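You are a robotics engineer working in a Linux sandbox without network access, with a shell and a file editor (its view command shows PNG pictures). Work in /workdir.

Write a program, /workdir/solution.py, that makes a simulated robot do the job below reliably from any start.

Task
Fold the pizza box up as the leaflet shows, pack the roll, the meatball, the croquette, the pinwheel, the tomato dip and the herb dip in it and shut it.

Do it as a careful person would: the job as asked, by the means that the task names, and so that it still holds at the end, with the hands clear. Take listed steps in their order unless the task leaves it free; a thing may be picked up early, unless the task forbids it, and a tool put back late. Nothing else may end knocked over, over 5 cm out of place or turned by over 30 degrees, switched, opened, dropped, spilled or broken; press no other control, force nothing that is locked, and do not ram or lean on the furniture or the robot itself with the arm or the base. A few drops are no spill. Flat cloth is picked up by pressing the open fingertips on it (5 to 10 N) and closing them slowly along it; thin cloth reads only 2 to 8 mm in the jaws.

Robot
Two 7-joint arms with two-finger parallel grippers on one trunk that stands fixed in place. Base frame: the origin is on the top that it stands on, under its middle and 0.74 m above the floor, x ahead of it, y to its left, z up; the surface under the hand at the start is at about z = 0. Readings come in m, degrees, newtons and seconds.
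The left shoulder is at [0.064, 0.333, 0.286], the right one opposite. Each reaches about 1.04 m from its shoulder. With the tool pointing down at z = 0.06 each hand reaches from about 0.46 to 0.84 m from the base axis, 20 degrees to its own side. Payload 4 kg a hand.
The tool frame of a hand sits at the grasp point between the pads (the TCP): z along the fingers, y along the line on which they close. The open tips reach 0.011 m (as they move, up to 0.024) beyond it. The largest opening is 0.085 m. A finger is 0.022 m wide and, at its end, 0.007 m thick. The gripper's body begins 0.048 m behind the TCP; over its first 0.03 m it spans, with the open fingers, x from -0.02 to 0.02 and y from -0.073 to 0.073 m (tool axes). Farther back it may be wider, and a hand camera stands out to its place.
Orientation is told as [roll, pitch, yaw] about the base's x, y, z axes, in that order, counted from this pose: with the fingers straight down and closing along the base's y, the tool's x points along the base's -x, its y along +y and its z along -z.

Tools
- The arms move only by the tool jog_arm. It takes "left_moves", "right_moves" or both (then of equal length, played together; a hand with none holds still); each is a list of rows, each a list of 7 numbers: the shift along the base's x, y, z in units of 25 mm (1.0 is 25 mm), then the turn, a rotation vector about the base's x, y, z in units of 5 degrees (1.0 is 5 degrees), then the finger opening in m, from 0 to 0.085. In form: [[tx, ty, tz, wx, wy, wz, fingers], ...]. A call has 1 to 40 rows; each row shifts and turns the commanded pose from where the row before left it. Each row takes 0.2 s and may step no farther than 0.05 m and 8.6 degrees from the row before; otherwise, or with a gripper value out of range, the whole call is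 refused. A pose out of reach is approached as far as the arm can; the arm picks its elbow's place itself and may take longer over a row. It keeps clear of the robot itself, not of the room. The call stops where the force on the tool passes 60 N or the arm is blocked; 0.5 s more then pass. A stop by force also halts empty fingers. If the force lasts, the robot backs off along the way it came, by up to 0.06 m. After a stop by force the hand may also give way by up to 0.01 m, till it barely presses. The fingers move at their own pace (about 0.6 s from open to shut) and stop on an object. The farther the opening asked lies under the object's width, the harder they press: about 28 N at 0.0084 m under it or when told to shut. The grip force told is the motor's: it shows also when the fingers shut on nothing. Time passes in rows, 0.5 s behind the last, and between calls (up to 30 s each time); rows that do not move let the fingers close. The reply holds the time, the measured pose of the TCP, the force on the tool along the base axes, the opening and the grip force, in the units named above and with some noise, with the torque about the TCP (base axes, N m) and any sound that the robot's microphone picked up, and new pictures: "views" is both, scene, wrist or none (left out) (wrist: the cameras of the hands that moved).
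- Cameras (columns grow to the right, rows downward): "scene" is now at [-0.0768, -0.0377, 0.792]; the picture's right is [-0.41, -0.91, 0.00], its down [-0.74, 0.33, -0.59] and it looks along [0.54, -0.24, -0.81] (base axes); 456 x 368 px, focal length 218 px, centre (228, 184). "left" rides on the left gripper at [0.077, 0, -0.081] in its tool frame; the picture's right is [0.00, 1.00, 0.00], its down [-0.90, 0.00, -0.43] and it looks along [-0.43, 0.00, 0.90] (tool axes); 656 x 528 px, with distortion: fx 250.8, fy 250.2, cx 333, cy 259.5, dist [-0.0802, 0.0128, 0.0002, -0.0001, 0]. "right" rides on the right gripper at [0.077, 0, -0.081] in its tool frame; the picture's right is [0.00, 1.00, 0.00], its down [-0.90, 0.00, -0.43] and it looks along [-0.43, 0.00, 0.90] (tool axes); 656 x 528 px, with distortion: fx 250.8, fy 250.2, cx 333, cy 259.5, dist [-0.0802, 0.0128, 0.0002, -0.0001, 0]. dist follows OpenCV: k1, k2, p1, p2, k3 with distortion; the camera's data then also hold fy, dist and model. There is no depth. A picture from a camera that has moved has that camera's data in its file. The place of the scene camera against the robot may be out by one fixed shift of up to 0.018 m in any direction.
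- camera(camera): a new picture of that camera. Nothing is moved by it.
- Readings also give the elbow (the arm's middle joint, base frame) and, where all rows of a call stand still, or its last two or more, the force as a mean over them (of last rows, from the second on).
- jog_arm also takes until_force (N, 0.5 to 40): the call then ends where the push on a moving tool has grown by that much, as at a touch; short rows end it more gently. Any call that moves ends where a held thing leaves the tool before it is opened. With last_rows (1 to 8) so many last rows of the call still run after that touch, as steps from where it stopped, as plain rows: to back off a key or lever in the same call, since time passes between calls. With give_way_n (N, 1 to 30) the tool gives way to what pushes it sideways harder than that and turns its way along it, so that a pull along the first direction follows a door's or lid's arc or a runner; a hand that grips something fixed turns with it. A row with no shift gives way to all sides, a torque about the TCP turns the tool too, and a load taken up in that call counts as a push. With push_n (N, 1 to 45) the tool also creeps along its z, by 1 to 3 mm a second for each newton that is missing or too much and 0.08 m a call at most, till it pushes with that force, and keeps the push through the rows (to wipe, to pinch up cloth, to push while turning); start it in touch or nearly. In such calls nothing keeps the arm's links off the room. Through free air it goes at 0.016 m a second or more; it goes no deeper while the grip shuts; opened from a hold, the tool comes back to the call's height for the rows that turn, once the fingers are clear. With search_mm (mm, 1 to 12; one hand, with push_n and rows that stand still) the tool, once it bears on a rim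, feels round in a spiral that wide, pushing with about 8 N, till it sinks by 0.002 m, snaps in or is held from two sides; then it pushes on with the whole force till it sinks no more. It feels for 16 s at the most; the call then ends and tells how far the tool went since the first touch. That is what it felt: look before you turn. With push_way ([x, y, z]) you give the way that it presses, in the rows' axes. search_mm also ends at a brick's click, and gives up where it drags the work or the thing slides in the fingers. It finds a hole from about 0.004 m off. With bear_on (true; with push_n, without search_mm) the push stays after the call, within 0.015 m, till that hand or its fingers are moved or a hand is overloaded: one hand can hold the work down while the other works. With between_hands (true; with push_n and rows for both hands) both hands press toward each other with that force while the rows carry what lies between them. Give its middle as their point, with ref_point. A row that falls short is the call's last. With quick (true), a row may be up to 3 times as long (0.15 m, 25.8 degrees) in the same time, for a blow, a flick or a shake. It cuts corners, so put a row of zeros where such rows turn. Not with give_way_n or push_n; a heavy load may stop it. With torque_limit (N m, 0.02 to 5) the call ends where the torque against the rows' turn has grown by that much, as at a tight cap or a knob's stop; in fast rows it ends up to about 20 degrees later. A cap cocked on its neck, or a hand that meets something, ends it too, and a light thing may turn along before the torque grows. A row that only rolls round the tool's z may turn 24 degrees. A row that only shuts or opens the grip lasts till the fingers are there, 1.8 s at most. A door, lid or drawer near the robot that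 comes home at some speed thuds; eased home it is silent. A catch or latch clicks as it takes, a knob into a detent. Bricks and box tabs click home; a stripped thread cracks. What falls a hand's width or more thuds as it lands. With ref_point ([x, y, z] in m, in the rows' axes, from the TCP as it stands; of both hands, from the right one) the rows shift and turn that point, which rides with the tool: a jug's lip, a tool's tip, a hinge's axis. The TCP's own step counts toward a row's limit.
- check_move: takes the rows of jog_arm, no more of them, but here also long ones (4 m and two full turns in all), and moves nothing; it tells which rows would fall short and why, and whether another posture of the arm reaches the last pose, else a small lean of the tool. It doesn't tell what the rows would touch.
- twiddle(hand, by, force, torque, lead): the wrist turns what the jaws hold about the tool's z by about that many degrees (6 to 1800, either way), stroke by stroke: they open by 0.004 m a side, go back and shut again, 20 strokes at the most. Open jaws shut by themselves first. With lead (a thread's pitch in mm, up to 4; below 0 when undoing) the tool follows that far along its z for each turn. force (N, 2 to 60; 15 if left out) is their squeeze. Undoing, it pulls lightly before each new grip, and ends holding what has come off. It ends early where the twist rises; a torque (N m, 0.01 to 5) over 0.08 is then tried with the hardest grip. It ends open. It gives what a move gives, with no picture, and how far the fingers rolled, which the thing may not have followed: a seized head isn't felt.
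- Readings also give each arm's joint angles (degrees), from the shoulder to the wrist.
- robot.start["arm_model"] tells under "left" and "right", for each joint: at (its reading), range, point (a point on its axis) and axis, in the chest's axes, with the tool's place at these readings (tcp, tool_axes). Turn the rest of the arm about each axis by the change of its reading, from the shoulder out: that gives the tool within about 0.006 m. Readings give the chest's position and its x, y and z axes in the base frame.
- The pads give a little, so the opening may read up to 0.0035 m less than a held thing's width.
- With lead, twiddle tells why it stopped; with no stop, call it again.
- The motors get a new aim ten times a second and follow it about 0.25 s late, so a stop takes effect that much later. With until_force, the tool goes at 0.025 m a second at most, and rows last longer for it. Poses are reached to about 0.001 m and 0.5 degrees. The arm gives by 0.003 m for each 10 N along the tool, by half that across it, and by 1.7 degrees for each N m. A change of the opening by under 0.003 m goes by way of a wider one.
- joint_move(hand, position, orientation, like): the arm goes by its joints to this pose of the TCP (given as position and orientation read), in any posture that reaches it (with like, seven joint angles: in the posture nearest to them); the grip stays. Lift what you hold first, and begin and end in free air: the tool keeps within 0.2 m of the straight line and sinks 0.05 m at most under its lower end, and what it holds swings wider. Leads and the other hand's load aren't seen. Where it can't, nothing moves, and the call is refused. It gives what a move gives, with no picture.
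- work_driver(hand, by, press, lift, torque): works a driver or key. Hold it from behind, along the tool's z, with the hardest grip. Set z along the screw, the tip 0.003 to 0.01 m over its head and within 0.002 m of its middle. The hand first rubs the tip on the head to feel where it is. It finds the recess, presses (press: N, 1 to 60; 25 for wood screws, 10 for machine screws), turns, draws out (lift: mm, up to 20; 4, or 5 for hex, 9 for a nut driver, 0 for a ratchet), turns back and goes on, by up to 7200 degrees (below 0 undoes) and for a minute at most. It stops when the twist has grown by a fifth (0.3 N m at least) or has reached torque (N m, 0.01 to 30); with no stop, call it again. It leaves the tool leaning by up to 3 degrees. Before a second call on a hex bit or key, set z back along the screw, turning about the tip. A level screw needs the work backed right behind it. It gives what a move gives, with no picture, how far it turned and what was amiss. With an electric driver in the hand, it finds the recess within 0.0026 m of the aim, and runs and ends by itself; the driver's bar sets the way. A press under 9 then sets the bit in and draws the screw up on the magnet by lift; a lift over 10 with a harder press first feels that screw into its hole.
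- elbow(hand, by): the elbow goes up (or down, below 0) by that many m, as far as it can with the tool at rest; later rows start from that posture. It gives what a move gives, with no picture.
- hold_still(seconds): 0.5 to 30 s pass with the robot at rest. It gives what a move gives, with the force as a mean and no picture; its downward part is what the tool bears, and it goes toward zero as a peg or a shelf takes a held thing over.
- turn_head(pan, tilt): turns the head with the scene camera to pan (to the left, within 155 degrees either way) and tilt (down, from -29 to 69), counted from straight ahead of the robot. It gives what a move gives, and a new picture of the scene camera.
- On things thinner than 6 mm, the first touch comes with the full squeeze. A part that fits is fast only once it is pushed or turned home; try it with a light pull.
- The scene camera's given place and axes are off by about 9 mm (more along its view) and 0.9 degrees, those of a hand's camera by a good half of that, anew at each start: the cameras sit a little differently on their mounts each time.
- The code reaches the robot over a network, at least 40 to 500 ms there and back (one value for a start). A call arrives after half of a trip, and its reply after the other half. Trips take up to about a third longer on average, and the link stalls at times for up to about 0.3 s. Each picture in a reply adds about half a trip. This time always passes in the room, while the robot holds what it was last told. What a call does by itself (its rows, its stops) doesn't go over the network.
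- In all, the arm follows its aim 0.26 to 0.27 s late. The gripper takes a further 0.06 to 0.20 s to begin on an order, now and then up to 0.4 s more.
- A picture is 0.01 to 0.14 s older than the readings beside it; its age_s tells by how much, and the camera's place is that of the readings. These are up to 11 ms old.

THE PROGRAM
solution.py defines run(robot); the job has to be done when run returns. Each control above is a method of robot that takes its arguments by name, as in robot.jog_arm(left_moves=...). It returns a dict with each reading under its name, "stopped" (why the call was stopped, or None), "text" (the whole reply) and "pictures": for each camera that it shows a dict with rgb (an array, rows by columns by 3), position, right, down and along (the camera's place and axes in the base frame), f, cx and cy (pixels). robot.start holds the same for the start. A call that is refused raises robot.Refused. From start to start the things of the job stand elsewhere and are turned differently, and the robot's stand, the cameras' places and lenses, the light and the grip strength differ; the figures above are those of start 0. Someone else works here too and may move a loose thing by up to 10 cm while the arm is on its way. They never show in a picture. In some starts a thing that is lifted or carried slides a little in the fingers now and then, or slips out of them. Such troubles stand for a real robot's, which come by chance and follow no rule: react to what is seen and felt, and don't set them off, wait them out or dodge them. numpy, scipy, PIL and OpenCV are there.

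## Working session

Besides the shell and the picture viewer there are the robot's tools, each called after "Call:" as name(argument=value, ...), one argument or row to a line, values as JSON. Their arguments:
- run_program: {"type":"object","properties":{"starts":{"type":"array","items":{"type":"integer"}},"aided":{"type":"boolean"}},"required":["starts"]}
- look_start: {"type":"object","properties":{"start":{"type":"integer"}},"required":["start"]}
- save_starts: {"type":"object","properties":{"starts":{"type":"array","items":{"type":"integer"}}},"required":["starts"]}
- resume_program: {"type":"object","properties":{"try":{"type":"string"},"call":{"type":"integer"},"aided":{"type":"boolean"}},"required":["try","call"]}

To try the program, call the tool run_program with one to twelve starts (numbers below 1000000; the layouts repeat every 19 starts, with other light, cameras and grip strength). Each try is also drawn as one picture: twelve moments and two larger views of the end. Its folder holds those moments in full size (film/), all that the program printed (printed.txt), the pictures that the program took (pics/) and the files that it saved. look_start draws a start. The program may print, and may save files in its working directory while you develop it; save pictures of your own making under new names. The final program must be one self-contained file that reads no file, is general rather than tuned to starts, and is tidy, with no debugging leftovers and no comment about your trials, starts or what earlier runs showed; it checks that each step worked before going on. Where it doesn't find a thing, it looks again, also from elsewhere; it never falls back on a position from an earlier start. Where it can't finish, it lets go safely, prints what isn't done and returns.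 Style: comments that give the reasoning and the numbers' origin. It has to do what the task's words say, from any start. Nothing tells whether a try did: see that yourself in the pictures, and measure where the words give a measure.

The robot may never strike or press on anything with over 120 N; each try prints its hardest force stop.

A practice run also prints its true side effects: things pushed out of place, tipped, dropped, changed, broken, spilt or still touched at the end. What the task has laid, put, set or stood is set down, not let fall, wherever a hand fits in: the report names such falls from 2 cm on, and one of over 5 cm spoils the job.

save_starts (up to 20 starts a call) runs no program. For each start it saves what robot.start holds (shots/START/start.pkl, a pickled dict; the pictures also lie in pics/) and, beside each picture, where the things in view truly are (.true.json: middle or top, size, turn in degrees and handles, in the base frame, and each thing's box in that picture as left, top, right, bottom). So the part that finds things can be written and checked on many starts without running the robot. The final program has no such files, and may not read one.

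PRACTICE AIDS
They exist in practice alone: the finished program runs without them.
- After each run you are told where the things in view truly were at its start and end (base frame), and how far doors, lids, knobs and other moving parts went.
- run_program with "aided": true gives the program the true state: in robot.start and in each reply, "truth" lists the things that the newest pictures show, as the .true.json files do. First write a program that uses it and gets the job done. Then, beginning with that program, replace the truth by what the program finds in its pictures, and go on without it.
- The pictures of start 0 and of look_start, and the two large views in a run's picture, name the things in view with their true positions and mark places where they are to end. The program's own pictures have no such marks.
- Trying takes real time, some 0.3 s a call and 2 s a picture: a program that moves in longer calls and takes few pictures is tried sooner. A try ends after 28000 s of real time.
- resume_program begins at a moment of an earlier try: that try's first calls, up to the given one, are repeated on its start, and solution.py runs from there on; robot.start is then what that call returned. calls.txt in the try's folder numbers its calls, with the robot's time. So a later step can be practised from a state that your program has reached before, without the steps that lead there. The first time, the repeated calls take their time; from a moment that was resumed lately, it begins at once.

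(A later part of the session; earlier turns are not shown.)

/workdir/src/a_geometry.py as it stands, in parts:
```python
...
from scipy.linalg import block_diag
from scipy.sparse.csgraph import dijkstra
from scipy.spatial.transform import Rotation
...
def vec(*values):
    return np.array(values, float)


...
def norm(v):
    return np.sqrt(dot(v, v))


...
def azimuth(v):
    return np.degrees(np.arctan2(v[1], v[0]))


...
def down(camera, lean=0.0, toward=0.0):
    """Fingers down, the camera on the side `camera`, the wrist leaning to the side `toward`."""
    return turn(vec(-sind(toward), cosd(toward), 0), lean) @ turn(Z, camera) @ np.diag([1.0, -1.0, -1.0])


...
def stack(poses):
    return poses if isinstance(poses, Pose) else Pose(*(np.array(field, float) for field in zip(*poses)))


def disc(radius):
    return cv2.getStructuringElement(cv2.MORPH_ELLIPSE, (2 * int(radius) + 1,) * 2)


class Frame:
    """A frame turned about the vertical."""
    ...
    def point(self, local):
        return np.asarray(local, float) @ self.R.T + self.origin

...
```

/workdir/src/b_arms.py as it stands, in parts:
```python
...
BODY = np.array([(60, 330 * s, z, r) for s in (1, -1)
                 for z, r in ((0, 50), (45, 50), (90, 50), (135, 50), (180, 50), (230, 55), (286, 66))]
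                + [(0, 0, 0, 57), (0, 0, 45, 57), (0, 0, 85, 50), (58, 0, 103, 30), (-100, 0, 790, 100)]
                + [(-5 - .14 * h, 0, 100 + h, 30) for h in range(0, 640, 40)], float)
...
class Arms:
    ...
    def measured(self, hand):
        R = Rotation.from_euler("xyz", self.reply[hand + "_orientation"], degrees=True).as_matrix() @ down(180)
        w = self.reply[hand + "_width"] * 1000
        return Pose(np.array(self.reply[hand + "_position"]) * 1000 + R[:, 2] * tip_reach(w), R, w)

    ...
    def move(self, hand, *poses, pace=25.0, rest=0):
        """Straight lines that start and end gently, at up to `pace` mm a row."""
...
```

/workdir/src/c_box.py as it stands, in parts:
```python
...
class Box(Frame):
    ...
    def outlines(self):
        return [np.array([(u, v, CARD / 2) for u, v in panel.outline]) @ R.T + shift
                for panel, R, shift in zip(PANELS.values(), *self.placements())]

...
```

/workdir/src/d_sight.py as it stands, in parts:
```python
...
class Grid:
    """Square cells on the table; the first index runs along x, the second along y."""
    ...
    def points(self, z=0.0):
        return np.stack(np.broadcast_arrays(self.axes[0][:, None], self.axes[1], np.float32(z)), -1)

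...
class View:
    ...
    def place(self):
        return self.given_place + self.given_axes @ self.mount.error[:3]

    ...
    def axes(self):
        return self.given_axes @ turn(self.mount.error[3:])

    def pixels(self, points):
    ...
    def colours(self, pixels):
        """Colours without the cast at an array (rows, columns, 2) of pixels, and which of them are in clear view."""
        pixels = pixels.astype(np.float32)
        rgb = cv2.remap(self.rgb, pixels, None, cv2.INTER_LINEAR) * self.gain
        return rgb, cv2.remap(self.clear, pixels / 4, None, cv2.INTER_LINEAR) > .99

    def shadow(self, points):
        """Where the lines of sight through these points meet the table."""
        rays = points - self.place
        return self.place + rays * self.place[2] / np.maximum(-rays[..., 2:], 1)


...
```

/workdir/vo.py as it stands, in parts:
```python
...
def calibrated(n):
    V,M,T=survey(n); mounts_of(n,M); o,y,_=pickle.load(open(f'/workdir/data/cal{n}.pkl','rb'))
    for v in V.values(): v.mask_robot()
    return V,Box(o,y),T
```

View /workdir/pics/maps.png

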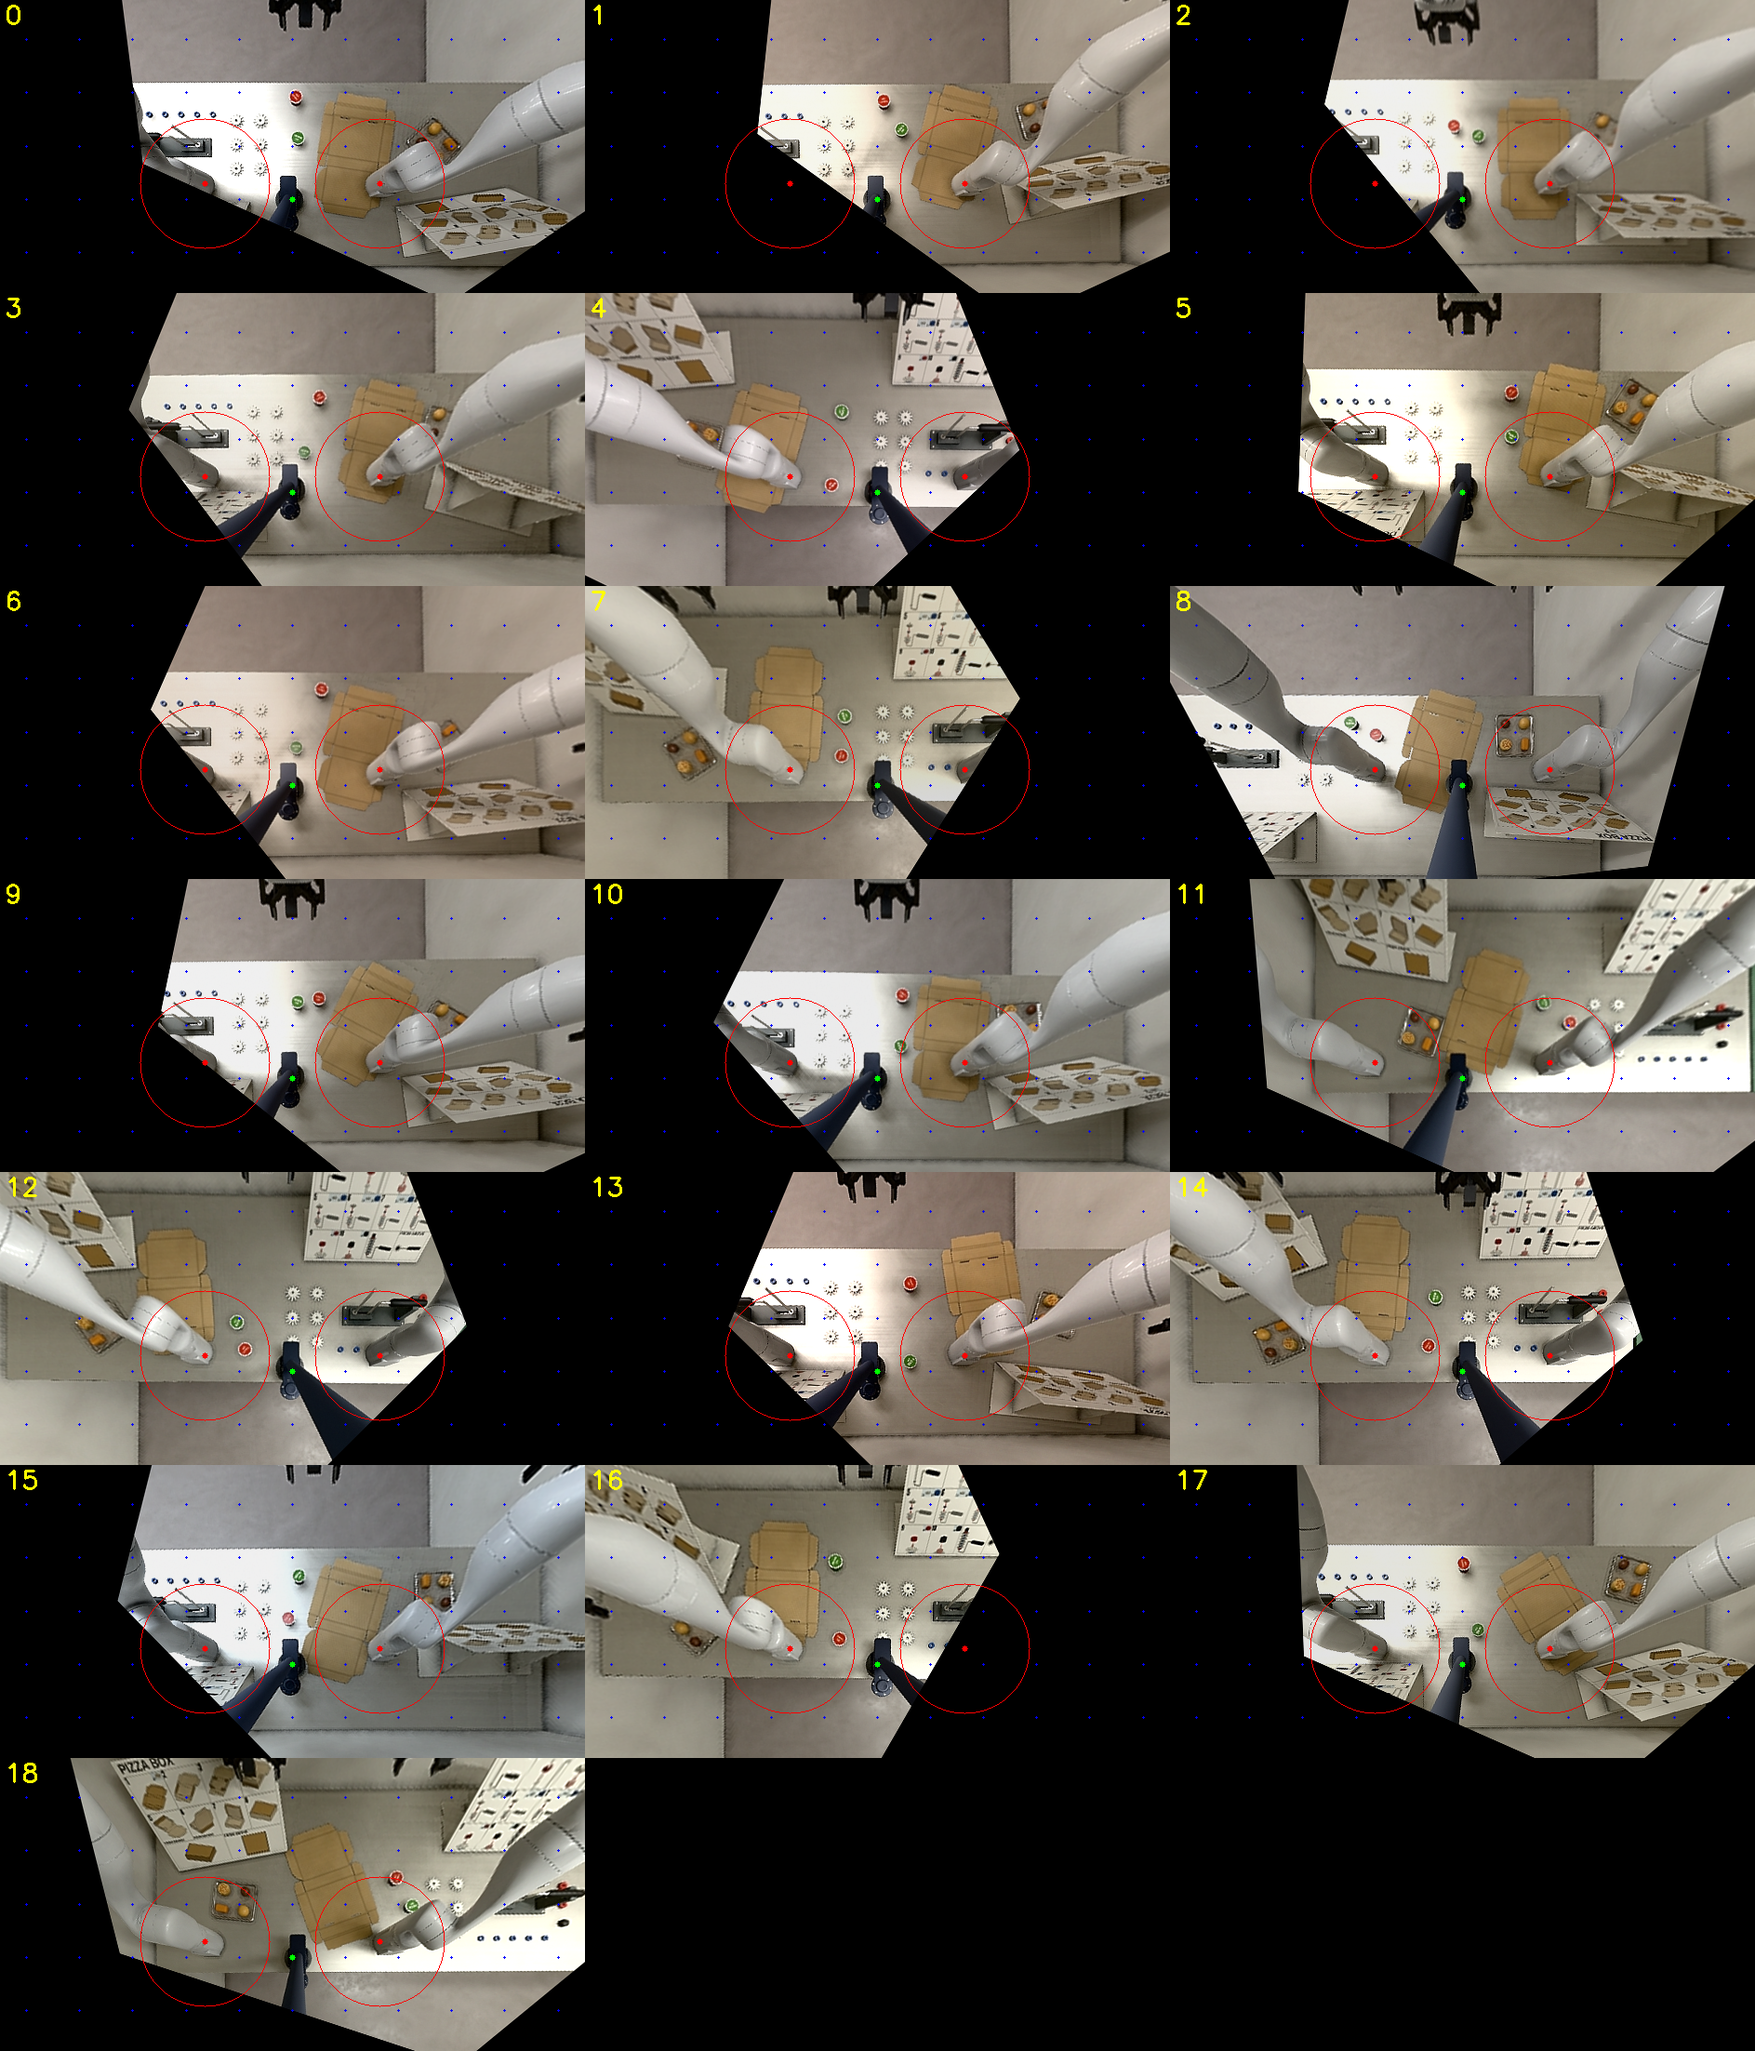

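```bash
cd /workdir && cat > src/e_things.py <<'E'
# ---------------------------------------------------------------- seeing the things to pack

# width: across the grip; length: the other way; foot: height of what it stands on at first;
# level: height over the table at which its colour is sought; colour: hue, vividness and lightness, as measured.
Kind = namedtuple("Kind", "width length foot level paint colour")
KINDS = {
    "tomato dip": Kind(49, 49, 0, 30, "red", (7, 44, 180)),
    "herb dip": Kind(49, 49, 0, 30, "green", (105, 21, 152)),
    "roll": Kind(42, 42, 4, 16, "baked", (40, 43, 153)),
    "meatball": Kind(35, 35, 4, 16, "baked", (25, 53, 71)),
    "croquette": Kind(27, 46, 4, 16, "baked", (36, 74, 144)),
    "pinwheel": Kind(43, 43, 4, 16, "baked", (34, 43, 141)),
}
# The range of hues and the least vividness that count as each paint; card reaches a vividness of about 28.
PAINTS = {"red": (-20, 15, 8), "green": (75, 160, 5), "baked": (14, 55, 30)}


def vividness(rgb):
    return 100 * np.ptp(rgb, axis=-1) / (rgb.max(-1) + rgb.min(-1) + 12)


def blobs(views, grid, paint, level):
    """Patches of a paint, about as large as a dip, that the views agree on. Gives frames, colours and plainness."""
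    low, high, least = PAINTS[paint]
    votes, seen, colour = np.zeros(grid.shape), np.zeros(grid.shape), np.zeros(grid.shape + (3,))
    for view in views:
        rgb, clear = view.colours(view.pixels(grid.points(level)))
        # A view counts by how steeply it looks down.
        weight = clear * (view.place[2] / norm(grid.points() - view.place)) ** 2
        vote = weight * np.clip((vividness(rgb) - least) / 6, 0, 1) * (low < hue(rgb)) * (hue(rgb) < high)
        votes, seen, colour = votes + vote, seen + weight, colour + rgb * vote[..., None]
    share = (votes / (seen + .01 * len(views))) ** 2
    response = ndimage.gaussian_filter(share, 10 / grid.cell) - ndimage.gaussian_filter(share, 20 / grid.cell)
    found = []
    for cell in zip(*np.nonzero((response > .17) & (response == ndimage.maximum_filter(response, 40 / grid.cell)))):
        offsets = grid.points() - grid.points()[cell]
        weight = share * (norm(offsets) < 30)
        middle = np.average(offsets.reshape(-1, 3), 0, weight.ravel())
        spread = np.cov(offsets.reshape(-1, 3).T, aweights=weight.ravel())
        rgb = colour[norm(offsets) < 12].sum(0) / votes[norm(offsets) < 12].sum()
        found.append((Frame(grid.points()[cell] + middle, azimuth(np.linalg.eigh(spread)[1][:, -1])),
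                      vec(hue(rgb), vividness(rgb), rgb.max()), response[cell]))
    return found


def find_things(views, grid, last, allowed):
    """Where the things lie: for each name of `last` that is found, a frame with x along the thing's length.

    `last` gives the frames where they were last seen, or None; `allowed` tells if a thing can lie at a point.
    """
    places = {}
    for paint, level in sorted({(KINDS[name].paint, KINDS[name].level) for name in last}):
        names = [name for name in last if KINDS[name].paint == paint]
        found = [blob for blob in blobs(views, grid, paint, level) if allowed(blob[0].origin)]
        costs = np.zeros((len(names), len(found)))
        for (row, name), (column, (frame, colour, plain)) in itertools.product(enumerate(names), enumerate(found)):
            usual = vec(*KINDS[name].colour)
            unlike = norm(np.r_[(colour - usual)[:2] / (4, 8), np.log(colour[2] / usual[2]) / .35]) * (paint == "baked")
            moved = 0 if last[name] is None else min(norm(frame.origin - last[name].origin) / 12, 3)
            costs[row, column] = unlike + moved - 12 * plain
        places.update({names[row]: found[column][0] for row, column in zip(*linear_sum_assignment(costs))})
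    return places


E
sed -i 's/^from scipy.sparse.csgraph import dijkstra/from scipy.optimize import linear_sum_assignment\nfrom scipy.sparse.csgraph import dijkstra/' src/a_geometry.py
cat > t9.py <<'E'
from vo import *
keys='s0 l0 l2 l3 l4 r0 r2 r3 r4'.split()
g=Grid((-150,-850),(650,850),2.5)
for n in map(int,sys.argv[1:]):
    V,B,T=calibrated(n); t=time.time(); vs=[V[k] for k in keys]
    P=find_things(vs,g,dict.fromkeys(KINDS),lambda p:True); s=f'{n} t{time.time()-t:.1f} '
    for k in KINDS:
        s+=f' {k[:3]} '+(f"{norm((P[k].origin-np.array(T[k]['centre'])*1000)[:2]):.1f}" if k in P else '--')
    s+=f" yaw {(P['croquette'].yaw-T['croquette']['yaw']+90)%180-90:.0f} |"
    for p,l in (('red',30),('green',30),('baked',16)):
        for f,c,r in blobs(vs,g,p,l):
            ok=min(norm((f.origin-np.array(T[k]['centre'])*1000)[:2]) for k in KINDS if KINDS[k].paint==p)<12
            s+=f' {r:.2f}' if ok else f' [{p} {f.origin[:2].round()} {c.round()} {r:.2f}]'
    print(s)
E
python3 t9.py $(seq 0 18)
```

```text
0 t1.6  tom 1.0 her 0.8 rol 1.0 mea 0.7 cro 0.9 pin 0.8 yaw 9 | [red [140. 581.] [  2.  46. 171.] 0.32] 0.44 [green [169. 706.] [146.  13. 122.] 0.23] 0.44 [green [349. 696.] [153.  12. 113.] 0.22] [green [403. 702.] [153.  13. 124.] 0.21] [green [409. 820.] [153.  13. 136.] 0.21] [baked [-139. -748.] [40. 44. 71.] 0.21] [baked [ -83. -528.] [40. 49. 79.] 0.25] [baked [ -82. -560.] [40. 48. 80.] 0.27] [baked [ -39. -776.] [40. 43. 96.] 0.19] [baked [ -27. -536.] [40. 49. 83.] 0.30] [baked [   3. -708.] [40. 44. 71.] 0.26] 0.37 0.37 0.30 0.34
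1 t1.6  tom 0.5 her 0.2 rol 5.5 mea 0.9 cro 3.4 pin 6.6 yaw 3 | [red [140. 581.] [  4.  54. 177.] 0.34] 0.44 [green [182. 709.] [147.  13. 134.] 0.22] 0.43 [green [350. 701.] [149.  13. 128.] 0.20] [green [408. 817.] [153.  13. 158.] 0.21] [green [405. 704.] [151.  13. 143.] 0.22] [baked [  59. -634.] [ 40.  38. 122.] 0.18] [baked [  88. -578.] [ 40.  38. 127.] 0.22] [baked [  92. -600.] [ 40.  37. 132.] 0.23] [baked [ 120. -779.] [ 40.  41. 106.] 0.26] 0.32 0.26 0.35 0.35
2 t1.6  tom 1.4 her 0.2 rol 2.2 mea 1.1 cro 1.6 pin 3.0 yaw 9 | [red [141. 582.] [  4.  52. 162.] 0.34] [red [206. 584.] [  3.  41. 172.] 0.21] 0.37 [green [-70. 713.] [143.  15. 115.] 0.18] 0.44 [green [239. 712.] [146.  13. 128.] 0.24] [green [351. 702.] [154.  12. 153.] 0.21] [green [405. 700.] [152.  12. 145.] 0.22] [green [413. 834.] [153.  13. 160.] 0.17] [baked [ -52. -597.] [41. 45. 95.] 0.18] [baked [  -6. -376.] [42. 50. 82.] 0.31] [baked [  -8. -573.] [41. 45. 98.] 0.27] [baked [  60. -392.] [43. 50. 70.] 0.24] 0.36 0.30 0.38 0.34
3 t1.6  tom 0.7 her 0.2 rol 2.0 mea 0.3 cro 2.3 pin 2.6 yaw 5 | [red [137. 527.] [  3.  40. 163.] 0.24] 0.43 [green [-144.  834.] [115.  22.  67.] 0.23] 0.43 [green [256. 664.] [149.  13. 136.] 0.20] [green [255. 683.] [151.  13. 137.] 0.20] [green [323. 643.] [152.  11. 129.] 0.22] [green [397. 650.] [153.  11. 150.] 0.20] [green [402. 782.] [155.  12. 143.] 0.22] [baked [   2. -385.] [42. 52. 64.] 0.28] [baked [  55. -399.] [42. 43. 77.] 0.30] 0.32 0.30 0.35 0.33
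4 t1.6  tom 1.0 her 0.3 rol 2.7 mea 0.3 cro 2.0 pin 5.2 yaw -9 | 0.31 [green [   0. -617.] [152.  12. 136.] 0.19] [green [  35. -618.] [152.  12. 136.] 0.18] [green [ 106. -616.] [152.  12. 132.] 0.19] [green [ 192. -726.] [150.  12. 148.] 0.22] [green [ 223. -679.] [151.  11. 139.] 0.19] [green [ 274. -616.] [151.  13. 133.] 0.18] 0.41 [baked [ 82. 397.] [40. 44. 79.] 0.22] [baked [102. 421.] [39. 38. 94.] 0.24] [baked [105. 387.] [40. 43. 84.] 0.26] 0.33 0.31 0.35 0.32 [baked [414. 649.] [ 39.  43. 105.] 0.30] [baked [413. 835.] [39. 46. 85.] 0.22]
5 t1.6  tom 0.2 her 0.6 rol 8.2 mea 3.4 cro 3.2 pin 5.4 yaw -16 | [red [140. 581.] [  6.  60. 178.] 0.34] 0.42 0.43 [green [245. 711.] [144.  14. 140.] 0.23] [green [352. 696.] [147.  14. 102.] 0.19] [green [405. 699.] [147.  14. 114.] 0.21] [green [409. 812.] [148.  13. 115.] 0.20] [baked [ -60. -835.] [44. 51. 71.] 0.20] [baked [   9. -375.] [44. 58. 48.] 0.23] [baked [  45. -793.] [43. 56. 70.] 0.25] [baked [  64. -413.] [44. 46. 80.] 0.28] [baked [  81. -596.] [42. 50. 95.] 0.26] 0.36 0.37 0.32 0.29
6 t1.8  tom 1.0 her 0.3 rol 1.1 mea 2.4 cro 1.2 pin 3.4 yaw -10 | [red [139. 581.] [  4.  52. 172.] 0.32] 0.43 [green [-72. 713.] [140.  13. 122.] 0.18] 0.44 [green [205. 712.] [145.  12. 151.] 0.25] [green [349. 704.] [150.  12. 147.] 0.19] [green [408. 711.] [149.  12. 153.] 0.21] [green [413. 834.] [152.  12. 160.] 0.20] [baked [-142. -779.] [41. 41. 86.] 0.20] [baked [ -69. -580.] [41. 48. 97.] 0.26] [baked [ -68. -548.] [41. 48. 96.] 0.22] [baked [ -45. -798.] [ 41.  45. 110.] 0.20] [baked [ -41. -775.] [ 41.  44. 112.] 0.18] [baked [ -19. -552.] [41. 50. 98.] 0.30] [baked [  -4. -732.] [41. 43. 90.] 0.20] 0.28 0.29 0.33 0.29 0.37
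7 t1.8  tom 1.2 her 0.4 rol 3.8 mea 4.2 cro 12.2 pin 3.3 yaw 37 | 0.43 [red [ 267. -479.] [  2.  27. 202.] 0.18] [green [  -1. -620.] [149.  11. 174.] 0.19] [green [  77. -812.] [150.  12. 170.] 0.21] [green [ 139. -749.] [145.  12. 155.] 0.17] [green [ 213. -711.] [149.  11. 184.] 0.21] 0.41 [green [ 358. -729.] [140.  13. 135.] 0.17] [green [ 533. -616.] [136.  15. 119.] 0.17] [green [ 568. -787.] [122.  16.  95.] 0.18] 0.33 [baked [107. 411.] [ 41.  39. 110.] 0.31] [baked [121. 644.] [36. 69. 88.] 0.25] 0.26 0.30 [baked [406. 763.] [ 40.  41. 118.] 0.24]
8 t1.8  tom 1.5 her 1.9 rol 1.6 mea 1.3 cro 1.4 pin 1.9 yaw -1 | 0.44 0.35 [baked [ -44. -410.] [41. 49. 69.] 0.27] [baked [ -37. -233.] [40. 43. 95.] 0.27] [baked [ -37. -203.] [40. 44. 92.] 0.28] [baked [ 17. 222.] [41. 36. 85.] 0.22] 0.37 0.43 0.38 0.32
9 t2.0  tom 1.0 her 1.5 rol 1.5 mea 1.1 cro 3.2 pin 3.7 yaw 4 | [red [141. 582.] [  4.  58. 151.] 0.34] 0.44 [green [124. 706.] [144.  15.  96.] 0.23] 0.43 [green [352. 696.] [152.  13. 130.] 0.22] [green [403. 705.] [150.  13. 137.] 0.20] [green [405. 797.] [155.  13. 152.] 0.19] [green [412. 822.] [154.  13. 151.] 0.19] [baked [-129. -776.] [41. 45. 78.] 0.18] [baked [ -59. -581.] [41. 47. 94.] 0.26] [baked [ -59. -546.] [41. 48. 93.] 0.24] [baked [ -32. -803.] [42. 47. 97.] 0.19] [baked [ -18. -741.] [ 41.  46. 101.] 0.18] [baked [-10. 310.] [21. 49. 42.] 0.18] [baked [  -8. -554.] [ 41.  46. 101.] 0.30] [baked [  11. -731.] [41. 45. 82.] 0.19] 0.34 0.32 0.34 0.32
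10 t1.9  tom 0.3 her 0.1 rol 1.6 mea 1.5 cro 1.6 pin 2.2 yaw -2 | [red [ 90. 586.] [  3.  43. 160.] 0.29] [red [160. 582.] [  2.  51. 186.] 0.34] 0.44 0.43 [green [211. 711.] [149.  14. 148.] 0.26] [green [346. 706.] [153.  13. 165.] 0.23] [green [362. 749.] [153.  13. 174.] 0.22] [green [370. 783.] [153.  12. 178.] 0.20] [baked [ -47. -550.] [ 40.  43. 100.] 0.24] [baked [ -45. -571.] [ 40.  42. 100.] 0.23] [baked [  -5. -361.] [42. 47. 83.] 0.32] [baked [   7. -795.] [ 39.  39. 104.] 0.24] [baked [   6. -545.] [ 39.  42. 111.] 0.31] [baked [  44. -725.] [40. 38. 93.] 0.21] 0.38 0.32 0.38 0.29
11 t1.9  tom 1.5 her 2.1 rol 1.1 mea 0.9 cro 0.5 pin 0.5 yaw 2 | 0.36 0.33 [baked [78. 32.] [41. 38. 88.] 0.24] 0.42 0.43 0.42 0.38 [baked [409. 164.] [41. 47. 86.] 0.26] [baked [442. 340.] [41. 52. 67.] 0.21] [baked [460. 373.] [41. 52. 80.] 0.23]
12 t1.8  tom 1.2 her 1.4 rol 4.3 mea 1.0 cro 5.6 pin 5.3 yaw -18 | 0.41 [red [ 267. -476.] [  2.  35. 148.] 0.22] [green [   3. -615.] [150.  13. 112.] 0.22] [green [  51. -615.] [150.  13. 105.] 0.17] [green [ 110. -614.] [147.  13.  99.] 0.18] 0.39 [green [ 199. -391.] [85. 17. 19.] 0.18] 0.33 [baked [111. 378.] [42. 49. 70.] 0.26] [baked [129. 448.] [41. 38. 89.] 0.19] 0.29 [baked [147. 613.] [41. 61. 85.] 0.29] 0.29 0.31 [baked [378. 683.] [40. 46. 97.] 0.25]
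13 t1.9  tom 0.8 her 2.2 rol 3.5 mea 371.1 cro 6.6 pin 3.6 yaw 4 | [red [138. 527.] [  3.  42. 121.] 0.23] 0.44 [green [-143.  834.] [118.  26.  41.] 0.18] 0.42 [green [ 68. 664.] [145.  14.  77.] 0.18] [green [237. 666.] [146.  15.  95.] 0.20] [green [301. 660.] [152.  13.  94.] 0.20] [green [410. 665.] [150.  13. 101.] 0.23] [baked [ -50. -609.] [41. 49. 71.] 0.20] [baked [ -43. -762.] [41. 55. 66.] 0.22] [baked [  -8. -585.] [41. 49. 72.] 0.25] [baked [  72. -397.] [42. 44. 79.] 0.35] 0.31 0.34 0.33
14 t1.9  tom 1.0 her 1.4 rol 286.1 mea 1.0 cro 3.6 pin 107.0 yaw 1 | 0.43 [red [ 268. -481.] [  2.  31. 168.] 0.21] [green [  -1. -623.] [148.  13. 132.] 0.20] [green [  85. -811.] [148.  12. 129.] 0.18] [green [ 139. -762.] [148.  12. 120.] 0.19] [green [ 185. -722.] [148.  12. 143.] 0.18] [green [ 239. -689.] [148.  12. 140.] 0.18] 0.34 [green [ 565. -820.] [118.  22.  61.] 0.18] [green [ 597. -840.] [124.  20.  62.] 0.17] 0.33 [baked [ 99. 632.] [42. 52. 71.] 0.19] 0.29 [baked [133. 421.] [40. 37. 96.] 0.18] 0.30 [baked [383. 623.] [ 40.  43. 104.] 0.29]
15 t1.7  tom 0.4 her 0.3 rol 0.3 mea 0.8 cro 0.5 pin 2.5 yaw -13 | [red [142. 581.] [  2.  49. 182.] 0.34] 0.44 [red [207. 582.] [ -0.  39. 198.] 0.28] [green [-85. 711.] [151.  15. 130.] 0.19] [green [229. 714.] [153.  14. 159.] 0.26] 0.44 [green [367. 708.] [158.  12. 169.] 0.21] [green [396. 711.] [156.  12. 170.] 0.18] [green [401. 776.] [156.  12. 179.] 0.22] [baked [ 120. -790.] [38. 39. 96.] 0.24] 0.31 0.30 0.40 0.38
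16 t1.9  tom 1.4 her 0.9 rol 2.9 mea 5.7 cro 2.0 pin 6.7 yaw -4 | 0.43 [red [ 267. -482.] [  2.  30. 170.] 0.19] [green [  -4. -625.] [148.  12. 137.] 0.20] [green [  40. -626.] [149.  12. 138.] 0.19] [green [ 106. -617.] [144.  12. 119.] 0.18] [green [ 136. -751.] [143.  13. 103.] 0.18] [green [ 159. -725.] [148.  12. 142.] 0.18] [green [ 228. -685.] [147.  12. 138.] 0.20] [green [ 365. -741.] [137.  14. 114.] 0.20] 0.42 [green [ 573. -776.] [127.  20.  77.] 0.18] 0.21 [baked [109. 377.] [42. 49. 70.] 0.28] [baked [119. 432.] [41. 40. 87.] 0.29] 0.30 0.31 0.31 [baked [353. 735.] [41. 45. 91.] 0.21]
17 t2.0  tom 1.5 her 0.5 rol 8.2 mea 1.1 cro 2.6 pin 3.8 yaw -38 | [red [141. 580.] [  5.  55. 181.] 0.34] [red [206. 582.] [  3.  39. 196.] 0.20] 0.44 0.43 [green [227. 708.] [148.  14. 143.] 0.28] [green [355. 706.] [152.  12. 138.] 0.20] [green [406. 707.] [150.  13. 143.] 0.22] [green [409. 817.] [153.  13. 152.] 0.20] [baked [-138. -790.] [43. 47. 70.] 0.19] [baked [-128. -799.] [43. 45. 71.] 0.18] [baked [ -85. -572.] [41. 49. 97.] 0.27] [baked [ -82. -602.] [41. 47. 97.] 0.29] [baked [ -23. -815.] [42. 46. 90.] 0.18] [baked [ -25. -563.] [ 41.  48. 102.] 0.30] [baked [ -13. -744.] [42. 45. 87.] 0.18] [baked [  -7. -366.] [43. 51. 82.] 0.21] [baked [  17. -439.] [42. 40. 91.] 0.22] [baked [  19. -736.] [41. 45. 86.] 0.22] [baked [  65. -397.] [43. 44. 76.] 0.27] [baked [ 94. 838.] [52. 37. 19.] 0.21] 0.34 0.38 0.32 0.33
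18 t1.7  tom 1.1 her -- rol 1.3 mea 0.6 cro 1.2 pin 1.1 yaw 0 | 0.42 [baked [  72. -841.] [48. 49. 21.] 0.20] [baked [ 109. -248.] [42. 43. 86.] 0.33] [baked [ 121. -802.] [50. 48. 23.] 0.24] 0.42 0.42 0.37 0.43 [baked [384. 339.] [41. 48. 78.] 0.27] [baked [411. 167.] [ 40.  42. 103.] 0.31] [baked [415. 143.] [ 40.  42. 105.] 0.30]
```

```bash
cd /workdir && cat > t10.py <<'E'
from vo import *
keys='s0 s50 s-50 l0 l1 l2 l3 l4 r0 r1 r2 r3 r4'.split()
g=Grid((-300,-1000),(750,1000),4)
out=[]
for n in map(int,sys.argv[1:]):
    V,B,T=calibrated(n); G=[];W=[];C=[]
    for k in keys:
        v=V[k]; rgb,cl=v.colours(v.pixels(g.points()))
        L=np.log(rgb.mean(-1)+15); gr=np.stack(np.gradient(ndimage.gaussian_filter(L,.8)),-1)
        cl=ndimage.binary_erosion(cl,iterations=3)
        G.append(np.where(cl,norm(gr),np.nan)); W.append(cl*(v.place[2]/norm(g.points()-v.place))**8); C.append(rgb)
    G=np.array(G); W=np.array(W)
    m=(np.array(C)*W[...,None]).sum(0)/(W.sum(0)[...,None]+1e-9)
    lo=np.nan_to_num(np.nanmedian(G,0),nan=1)
    out.append(np.hstack([m[::-1,::-1,::-1],np.dstack([lo/.06*255]*3)[::-1,::-1],np.dstack([(W>0).sum(0)*25]*3)[::-1,::-1]]).clip(0,255).astype(np.uint8))
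cv2.imwrite('pics/t.png',np.vstack(out))
E
python3 -W ignore t10.py 3 14 18
```

```text
(no output)
```

View /workdir/pics/t.png

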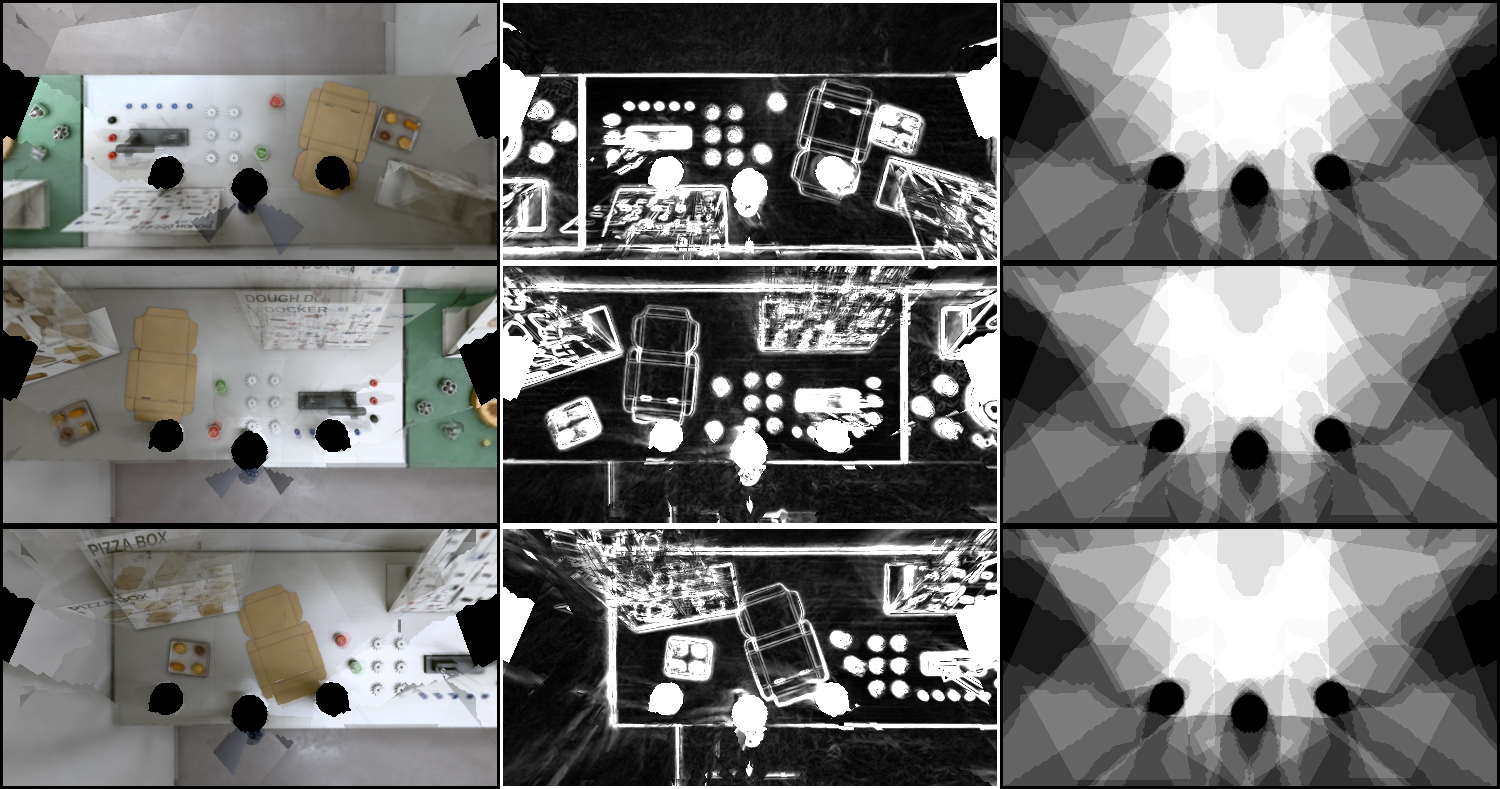

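```bash
cd /workdir && cat > src/f_room.py <<'E'
# ---------------------------------------------------------------- the room

FINE, COARSE = (Grid((-360, -1000), (760, 1000), cell) for cell in (4, 10))
TALLEST = 290.0  # The leaflets, the tallest things on the table, stand 265 high.
CALM = .02  # Bare table and soft shadows change their brightness by less than this share from cell to cell.


def steepness(view):
    """How fast a view's brightness changes along x and along y of the table; infinite where it can't see."""
    rgb, clear = view.colours(view.pixels(FINE.points()))
    slopes = np.array(np.gradient(ndimage.gaussian_filter(np.log(rgb + 15), (.8, .8, 0)), axis=(0, 1)))
    return np.where(ndimage.binary_erosion(clear, iterations=3), norm(slopes) / 3 ** .5, np.inf).astype(np.float32)


def wide_parts(mask):
    """The parts of a mask that are over 35 wide and larger than a hand."""
    labels = ndimage.label(ndimage.binary_opening(mask, disc(4)))[0]
    return (labels > 0) & (np.bincount(labels.ravel()) * FINE.cell ** 2 > 20000)[labels]


def look_up(field, index):
    return ndimage.map_coordinates(field, np.moveaxis(index, -1, 0).reshape(field.ndim, -1), order=1,
                                   mode="nearest").reshape(index.shape[:-1])


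class Room:
    """Where the table is free and how much room the arms have."""

    def __init__(self):
        self.table = np.array([(0, -510), (300, 510)], float)
        self.free = None
        self.set_heights(np.zeros(COARSE.shape))

    def set_heights(self, heights):
        # A wall may stand at either end of the table. Ahead and behind, the robot was given room to move.
        self.walls = np.array([(-200, min(self.table[0, 1], -510)), np.maximum(self.table[1] + (15, 0), (600, 510))])
        levels = np.arange(0, 900, COARSE.cell, dtype=np.float32)
        solid = levels < heights[..., None]
        self.field = np.full(solid.shape, 200, np.float32)
        for level, layer in zip(levels, np.moveaxis(solid, -1, 0)):
            if layer.any():
                across = ndimage.distance_transform_edt(~layer, COARSE.cell).astype(np.float32)
                np.minimum(self.field, np.hypot(across[..., None], levels - level), self.field)
        for *middle, radius in BODY.astype(np.float32):
            across = norm(COARSE.points(middle[2]) - np.array(middle))
            np.minimum(self.field, np.hypot(across[..., None], levels - middle[2]) - radius, self.field)

    @staticmethod
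    def inside(rectangle, points):
        return np.minimum(points[..., :2] - rectangle[0], rectangle[1] - points[..., :2]).min(-1)

    def clearance(self, points):
        """How far points in the air are from walls, the robot's trunk and all that stands on the table."""
        index = np.concatenate([COARSE.index(points), points[..., 2:] / COARSE.cell], -1)
        return np.minimum(look_up(self.field, index), self.inside(self.walls, points))

    def space(self, points):
        """How far points on the table are from walls and from all that stands there, box and dips apart."""
        return np.minimum(look_up(self.free, FINE.index(points)), self.inside(self.walls, points))

    def survey(self, views, box, things):
        """Map the table. What lies in its plane shows at the same place in all views, and what stands up doesn't."""
        slopes = np.array([steepness(view) for view in views])
        calm_in = norm(np.moveaxis(slopes, 1, -1)) < 1.5 * CALM
        slopes.sort(0)
        slopes = np.take_along_axis(slopes, np.isfinite(slopes).sum(0)[None] // 2, 0)[0]
        calm = np.hypot(*slopes) < CALM

        def around(points, radius):
            return np.any([norm(FINE.points(point[2]) - point) < radius for point in points], 0)

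        # The blank and the dips will be moved, and the robot's feet are known. Edges spread by about 14 in the map.
        known = (ndimage.binary_dilation(FINE.paint(box.outlines()), disc(4)) | around(BODY[BODY[:, 2] == 0, :3], 80)
                 | around([things[name].origin for name in things if not KINDS[name].foot], 50))

        # The table's edges are the nearest straight lines that run right across the map.
        for axis in (0, 1):
            span = (-500, 500) if axis == 0 else self.table[:, 0]
            counted = ~known & (np.abs(FINE.points()[..., 1 - axis] - np.mean(span)) < np.ptp(span) / 2)
            line = (counted & (slopes[axis] > .6 * CALM) & (slopes[1 - axis] < .5 * slopes[axis])).sum(1 - axis)
            gap = (counted & (slopes[axis] < .6 * CALM)).sum(1 - axis)
            edges = FINE.axes[axis][(line > 3 * gap) & (line * FINE.cell > .45 * np.ptp(span))]
            self.table[:, axis] = (edges[edges < box.origin[axis]].max(initial=FINE.axes[axis][0]),
                                   edges[edges > box.origin[axis]].min(initial=FINE.axes[axis][-1]))
        empty = wide_parts(calm | known | (self.inside(self.table, FINE.points()) < 10))
        self.free = (ndimage.distance_transform_edt(empty) - ndimage.distance_transform_edt(~empty) + 1) * FINE.cell

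        # Nothing is taller than the lowest line of sight that passes over it and meets bare table.
        taken = look_up(self.free, FINE.index(COARSE.points())) < 3
        heights, levels = TALLEST * taken, np.arange(15, TALLEST, 10)
        columns = COARSE.points()[taken][:, None] + levels[:, None] * Z
        for view, bare in zip(views, calm_in):
            bare = wide_parts(bare & empty & (self.inside(self.table, FINE.points()) > 0)).astype(np.float32)
            passes = look_up(bare, FINE.index(view.shadow(columns))) > .9
            heights[taken] = np.minimum(heights[taken], np.where(passes, levels, TALLEST).min(1))
        for name in things:
            if KINDS[name].foot:
                # The tray is 11 high and reaches up to 55 from what lies on it.
                heights[taken & (norm(COARSE.points() - things[name].origin) < 75)] = 15
        self.heights = heights
        self.set_heights(heights)


E
cat > t10.py <<'E'
from vo import *
keys='s0 s50 s-50 l0 l1 l2 l3 l4 r0 r1 r2 r3 r4'.split()
out=[]
for n in map(int,sys.argv[1:]):
    V,B,T=calibrated(n); t=time.time(); r=Room(); th={k:Frame(np.array(T[k]['centre'])*1000,T[k]['yaw']) for k in KINDS}
    r.survey([V[k] for k in keys],B,th); print(n,r.table.T.ravel(),round(time.time()-t,1),end='; ')
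    g=Grid((-360,-1000),(760,1000),5.5); W=[];C=[]
    for k in keys:
        v=V[k]; rgb,cl=v.colours(v.pixels(g.points())); W.append(cl*(v.place[2]/norm(g.points()-v.place))**8); C.append(rgb)
    W=np.array(W); m=((np.array(C)*W[...,None]).sum(0)/(W.sum(0)[...,None]+1e-9))[...,::-1]
    h=look_up(r.heights,COARSE.index(g.points())); col=cv2.applyColorMap((h/290*255).astype(np.uint8),cv2.COLORMAP_JET)
    m=np.where((r.space(g.points())<0)[...,None],.35*m+.65*col,m); m[r.inside(r.table,g.points())<0]*=.5
    m=np.ascontiguousarray(m[::-1,::-1].clip(0,255).astype(np.uint8)); cv2.putText(m,str(n),(3,16),0,.6,(0,255,255),2); out.append(m)
while len(out)%4: out.append(out[0]*0)
cv2.imwrite('pics/t.png',np.vstack([np.hstack(out[i:i+4]) for i in range(0,len(out),4)]))
E
python3 t10.py $(seq 0 18)
```

```text
0 [-236.  440. -940.  704.] 1.2; 1 [ -236.   440. -1000.   704.] 1.2; 2 [ -236.   440. -1000.   708.] 1.2; 3 [ -228.   444. -1000.   656.] 1.1; 4 [ -40.  632. -604.  996.] 1.1; 5 [ -228.   440. -1000.   700.] 1.1; 6 [-240.  440. -944.  704.] 1.3; 7 [ -44.  632. -604.  996.] 1.2; 8 [-332.  344. -536.  996.] 1.2; 9 [ -232.   444. -1000.   704.] 1.2; 10 [ -284.   392. -1000.   704.] 1.2; 11 [  -40.   632. -1000.   532.] 1.3; 12 [ -40.  636. -604.  996.] 1.3; 13 [-232.  444. -988.  652.] 1.3; 14 [ -40.  632. -604.  996.] 1.2; 15 [ -236.   444. -1000.   704.] 1.3; 16 [ -44.  632. -608.  996.] 1.3; 17 [ -236.   444. -1000.   704.] 1.1; 18 [  -40.   632. -1000.   532.] 1.1; 
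```

View /workdir/pics/t.png

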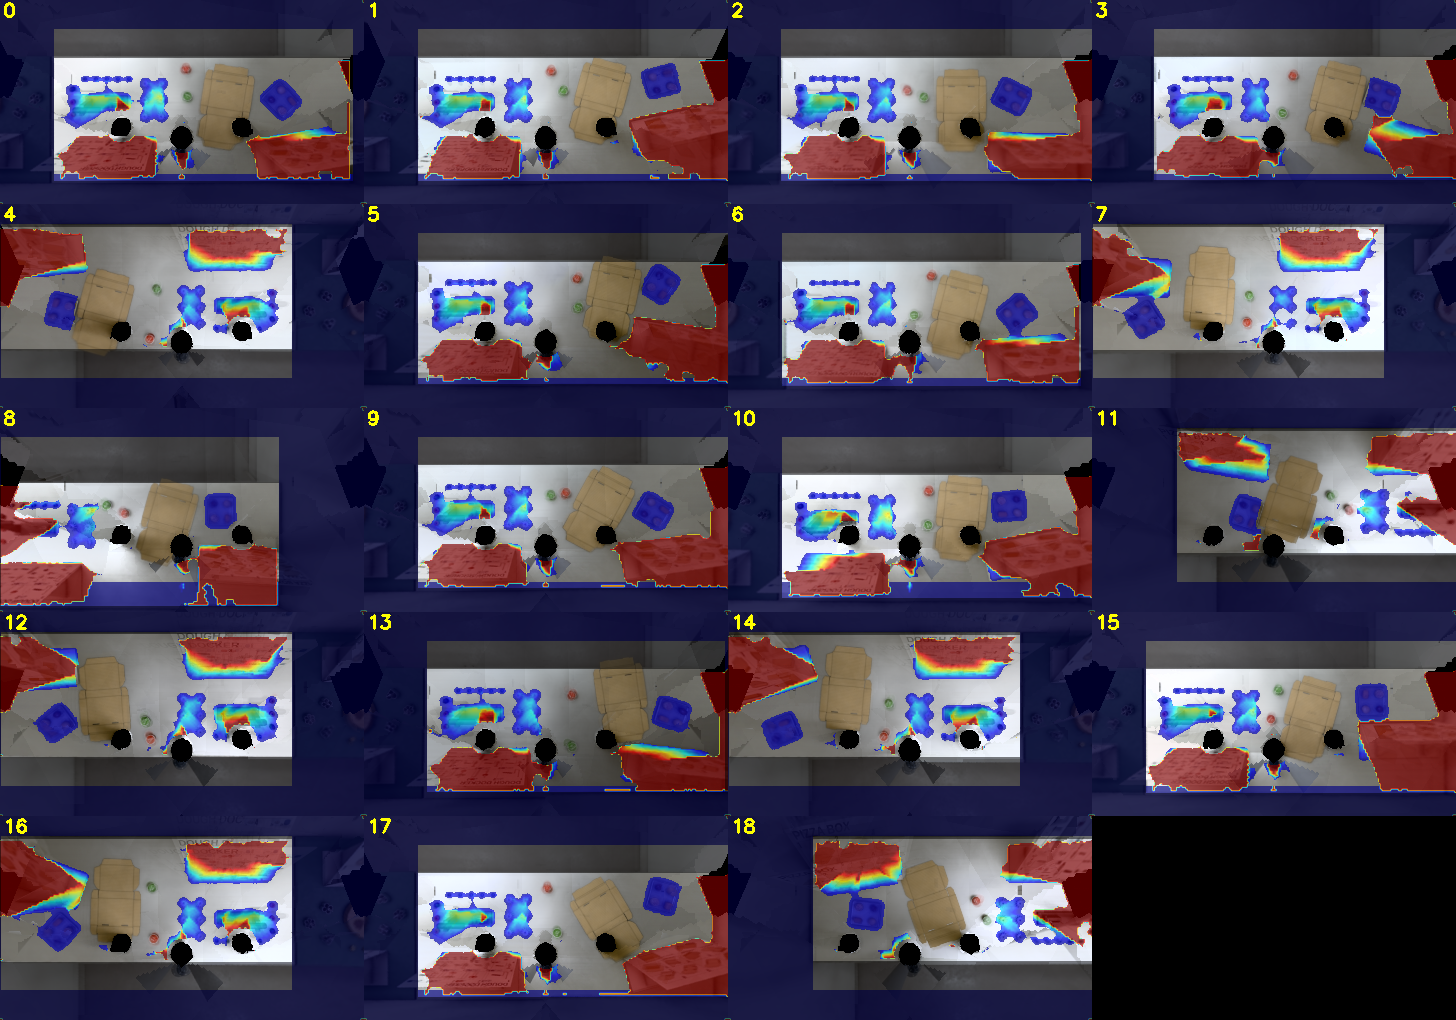

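```bash
cd /workdir && python3 - <<'E'
s=open('src/f_room.py').read()
s=s.replace("Grid((-360, -1000), (760, 1000), cell)","Grid((-360, -940), (760, 941), cell)")
s=s.replace("""    slopes = np.array(np.gradient(ndimage.gaussian_filter(np.log(rgb + 15), (.8, .8, 0)), axis=(0, 1)))
    return np.where(ndimage.binary_erosion(clear, iterations=3), norm(slopes) / 3 ** .5, np.inf).astype(np.float32)""",
"""    sharp, soft = (np.array(np.gradient(ndimage.gaussian_filter(np.log(rgb + 15), (blur, blur, 0)), axis=(0, 1)))
                   for blur in (.8, 4))
    # A shadow's soft edge stays as steep when it is blurred.
    slopes = np.minimum(norm(sharp), 1.3 * norm(sharp - soft)) / 3 ** .5
    return np.where(ndimage.binary_erosion(clear, iterations=3), slopes, np.inf).astype(np.float32)""")
open('src/f_room.py','w').write(s)
s=open('src/e_things.py').read()
s=s.replace('"green": (75, 160, 5)','"green": (75, 135, 3)').replace('(view.place[2] / norm(grid.points() - view.place)) ** 2','(view.place[2] / norm(grid.points() - view.place)) ** 4').replace('seen + .01 * len(views)','seen + .02')
open('src/e_things.py','w').write(s)
E
sed -i "s/s0 s50 s-50 l0/s0 l0/" t10.py; python3 t10.py 4 7 11 12 14 16 18 3
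cat > t11.py <<'E'
from vo import *
ims=[]
for n,k in ((18,'herb dip'),(13,'meatball'),(4,'tomato dip')):
    V,B,T=calibrated(n); c=np.round(np.array(T[k]['centre'])*1000); g=Grid(c-55,c+55,1); row=[]
    for q,v in V.items():
        rgb,cl=v.colours(v.pixels(g.points(KINDS[k].level))); rgb[~cl]*=(.6,.6,1); row.append(rgb[...,::-1])
    ims.append(np.hstack(row))
im=cv2.imread('pics/t.png'); x=np.vstack(ims).clip(0,255).astype(np.uint8)
cv2.imwrite('pics/t.png',np.vstack([im[:,:x.shape[1]],x]))
E
python3 t11.py
```

```text
4 [ -44.  636. -604.  940.] 1.2; 7 [ -48.  636. -604.  940.] 1.2; 11 [ -44.  636. -940.  532.] 1.2; 12 [ -44.  636. -604.  940.] 1.2; 14 [ -44.  636. -604.  940.] 1.2; 16 [ -48.  636. -604.  940.] 1.2; 18 [ -44.  636. -940.  536.] 1.3; 3 [-236.  444. -940.  656.] 1.3; 
```

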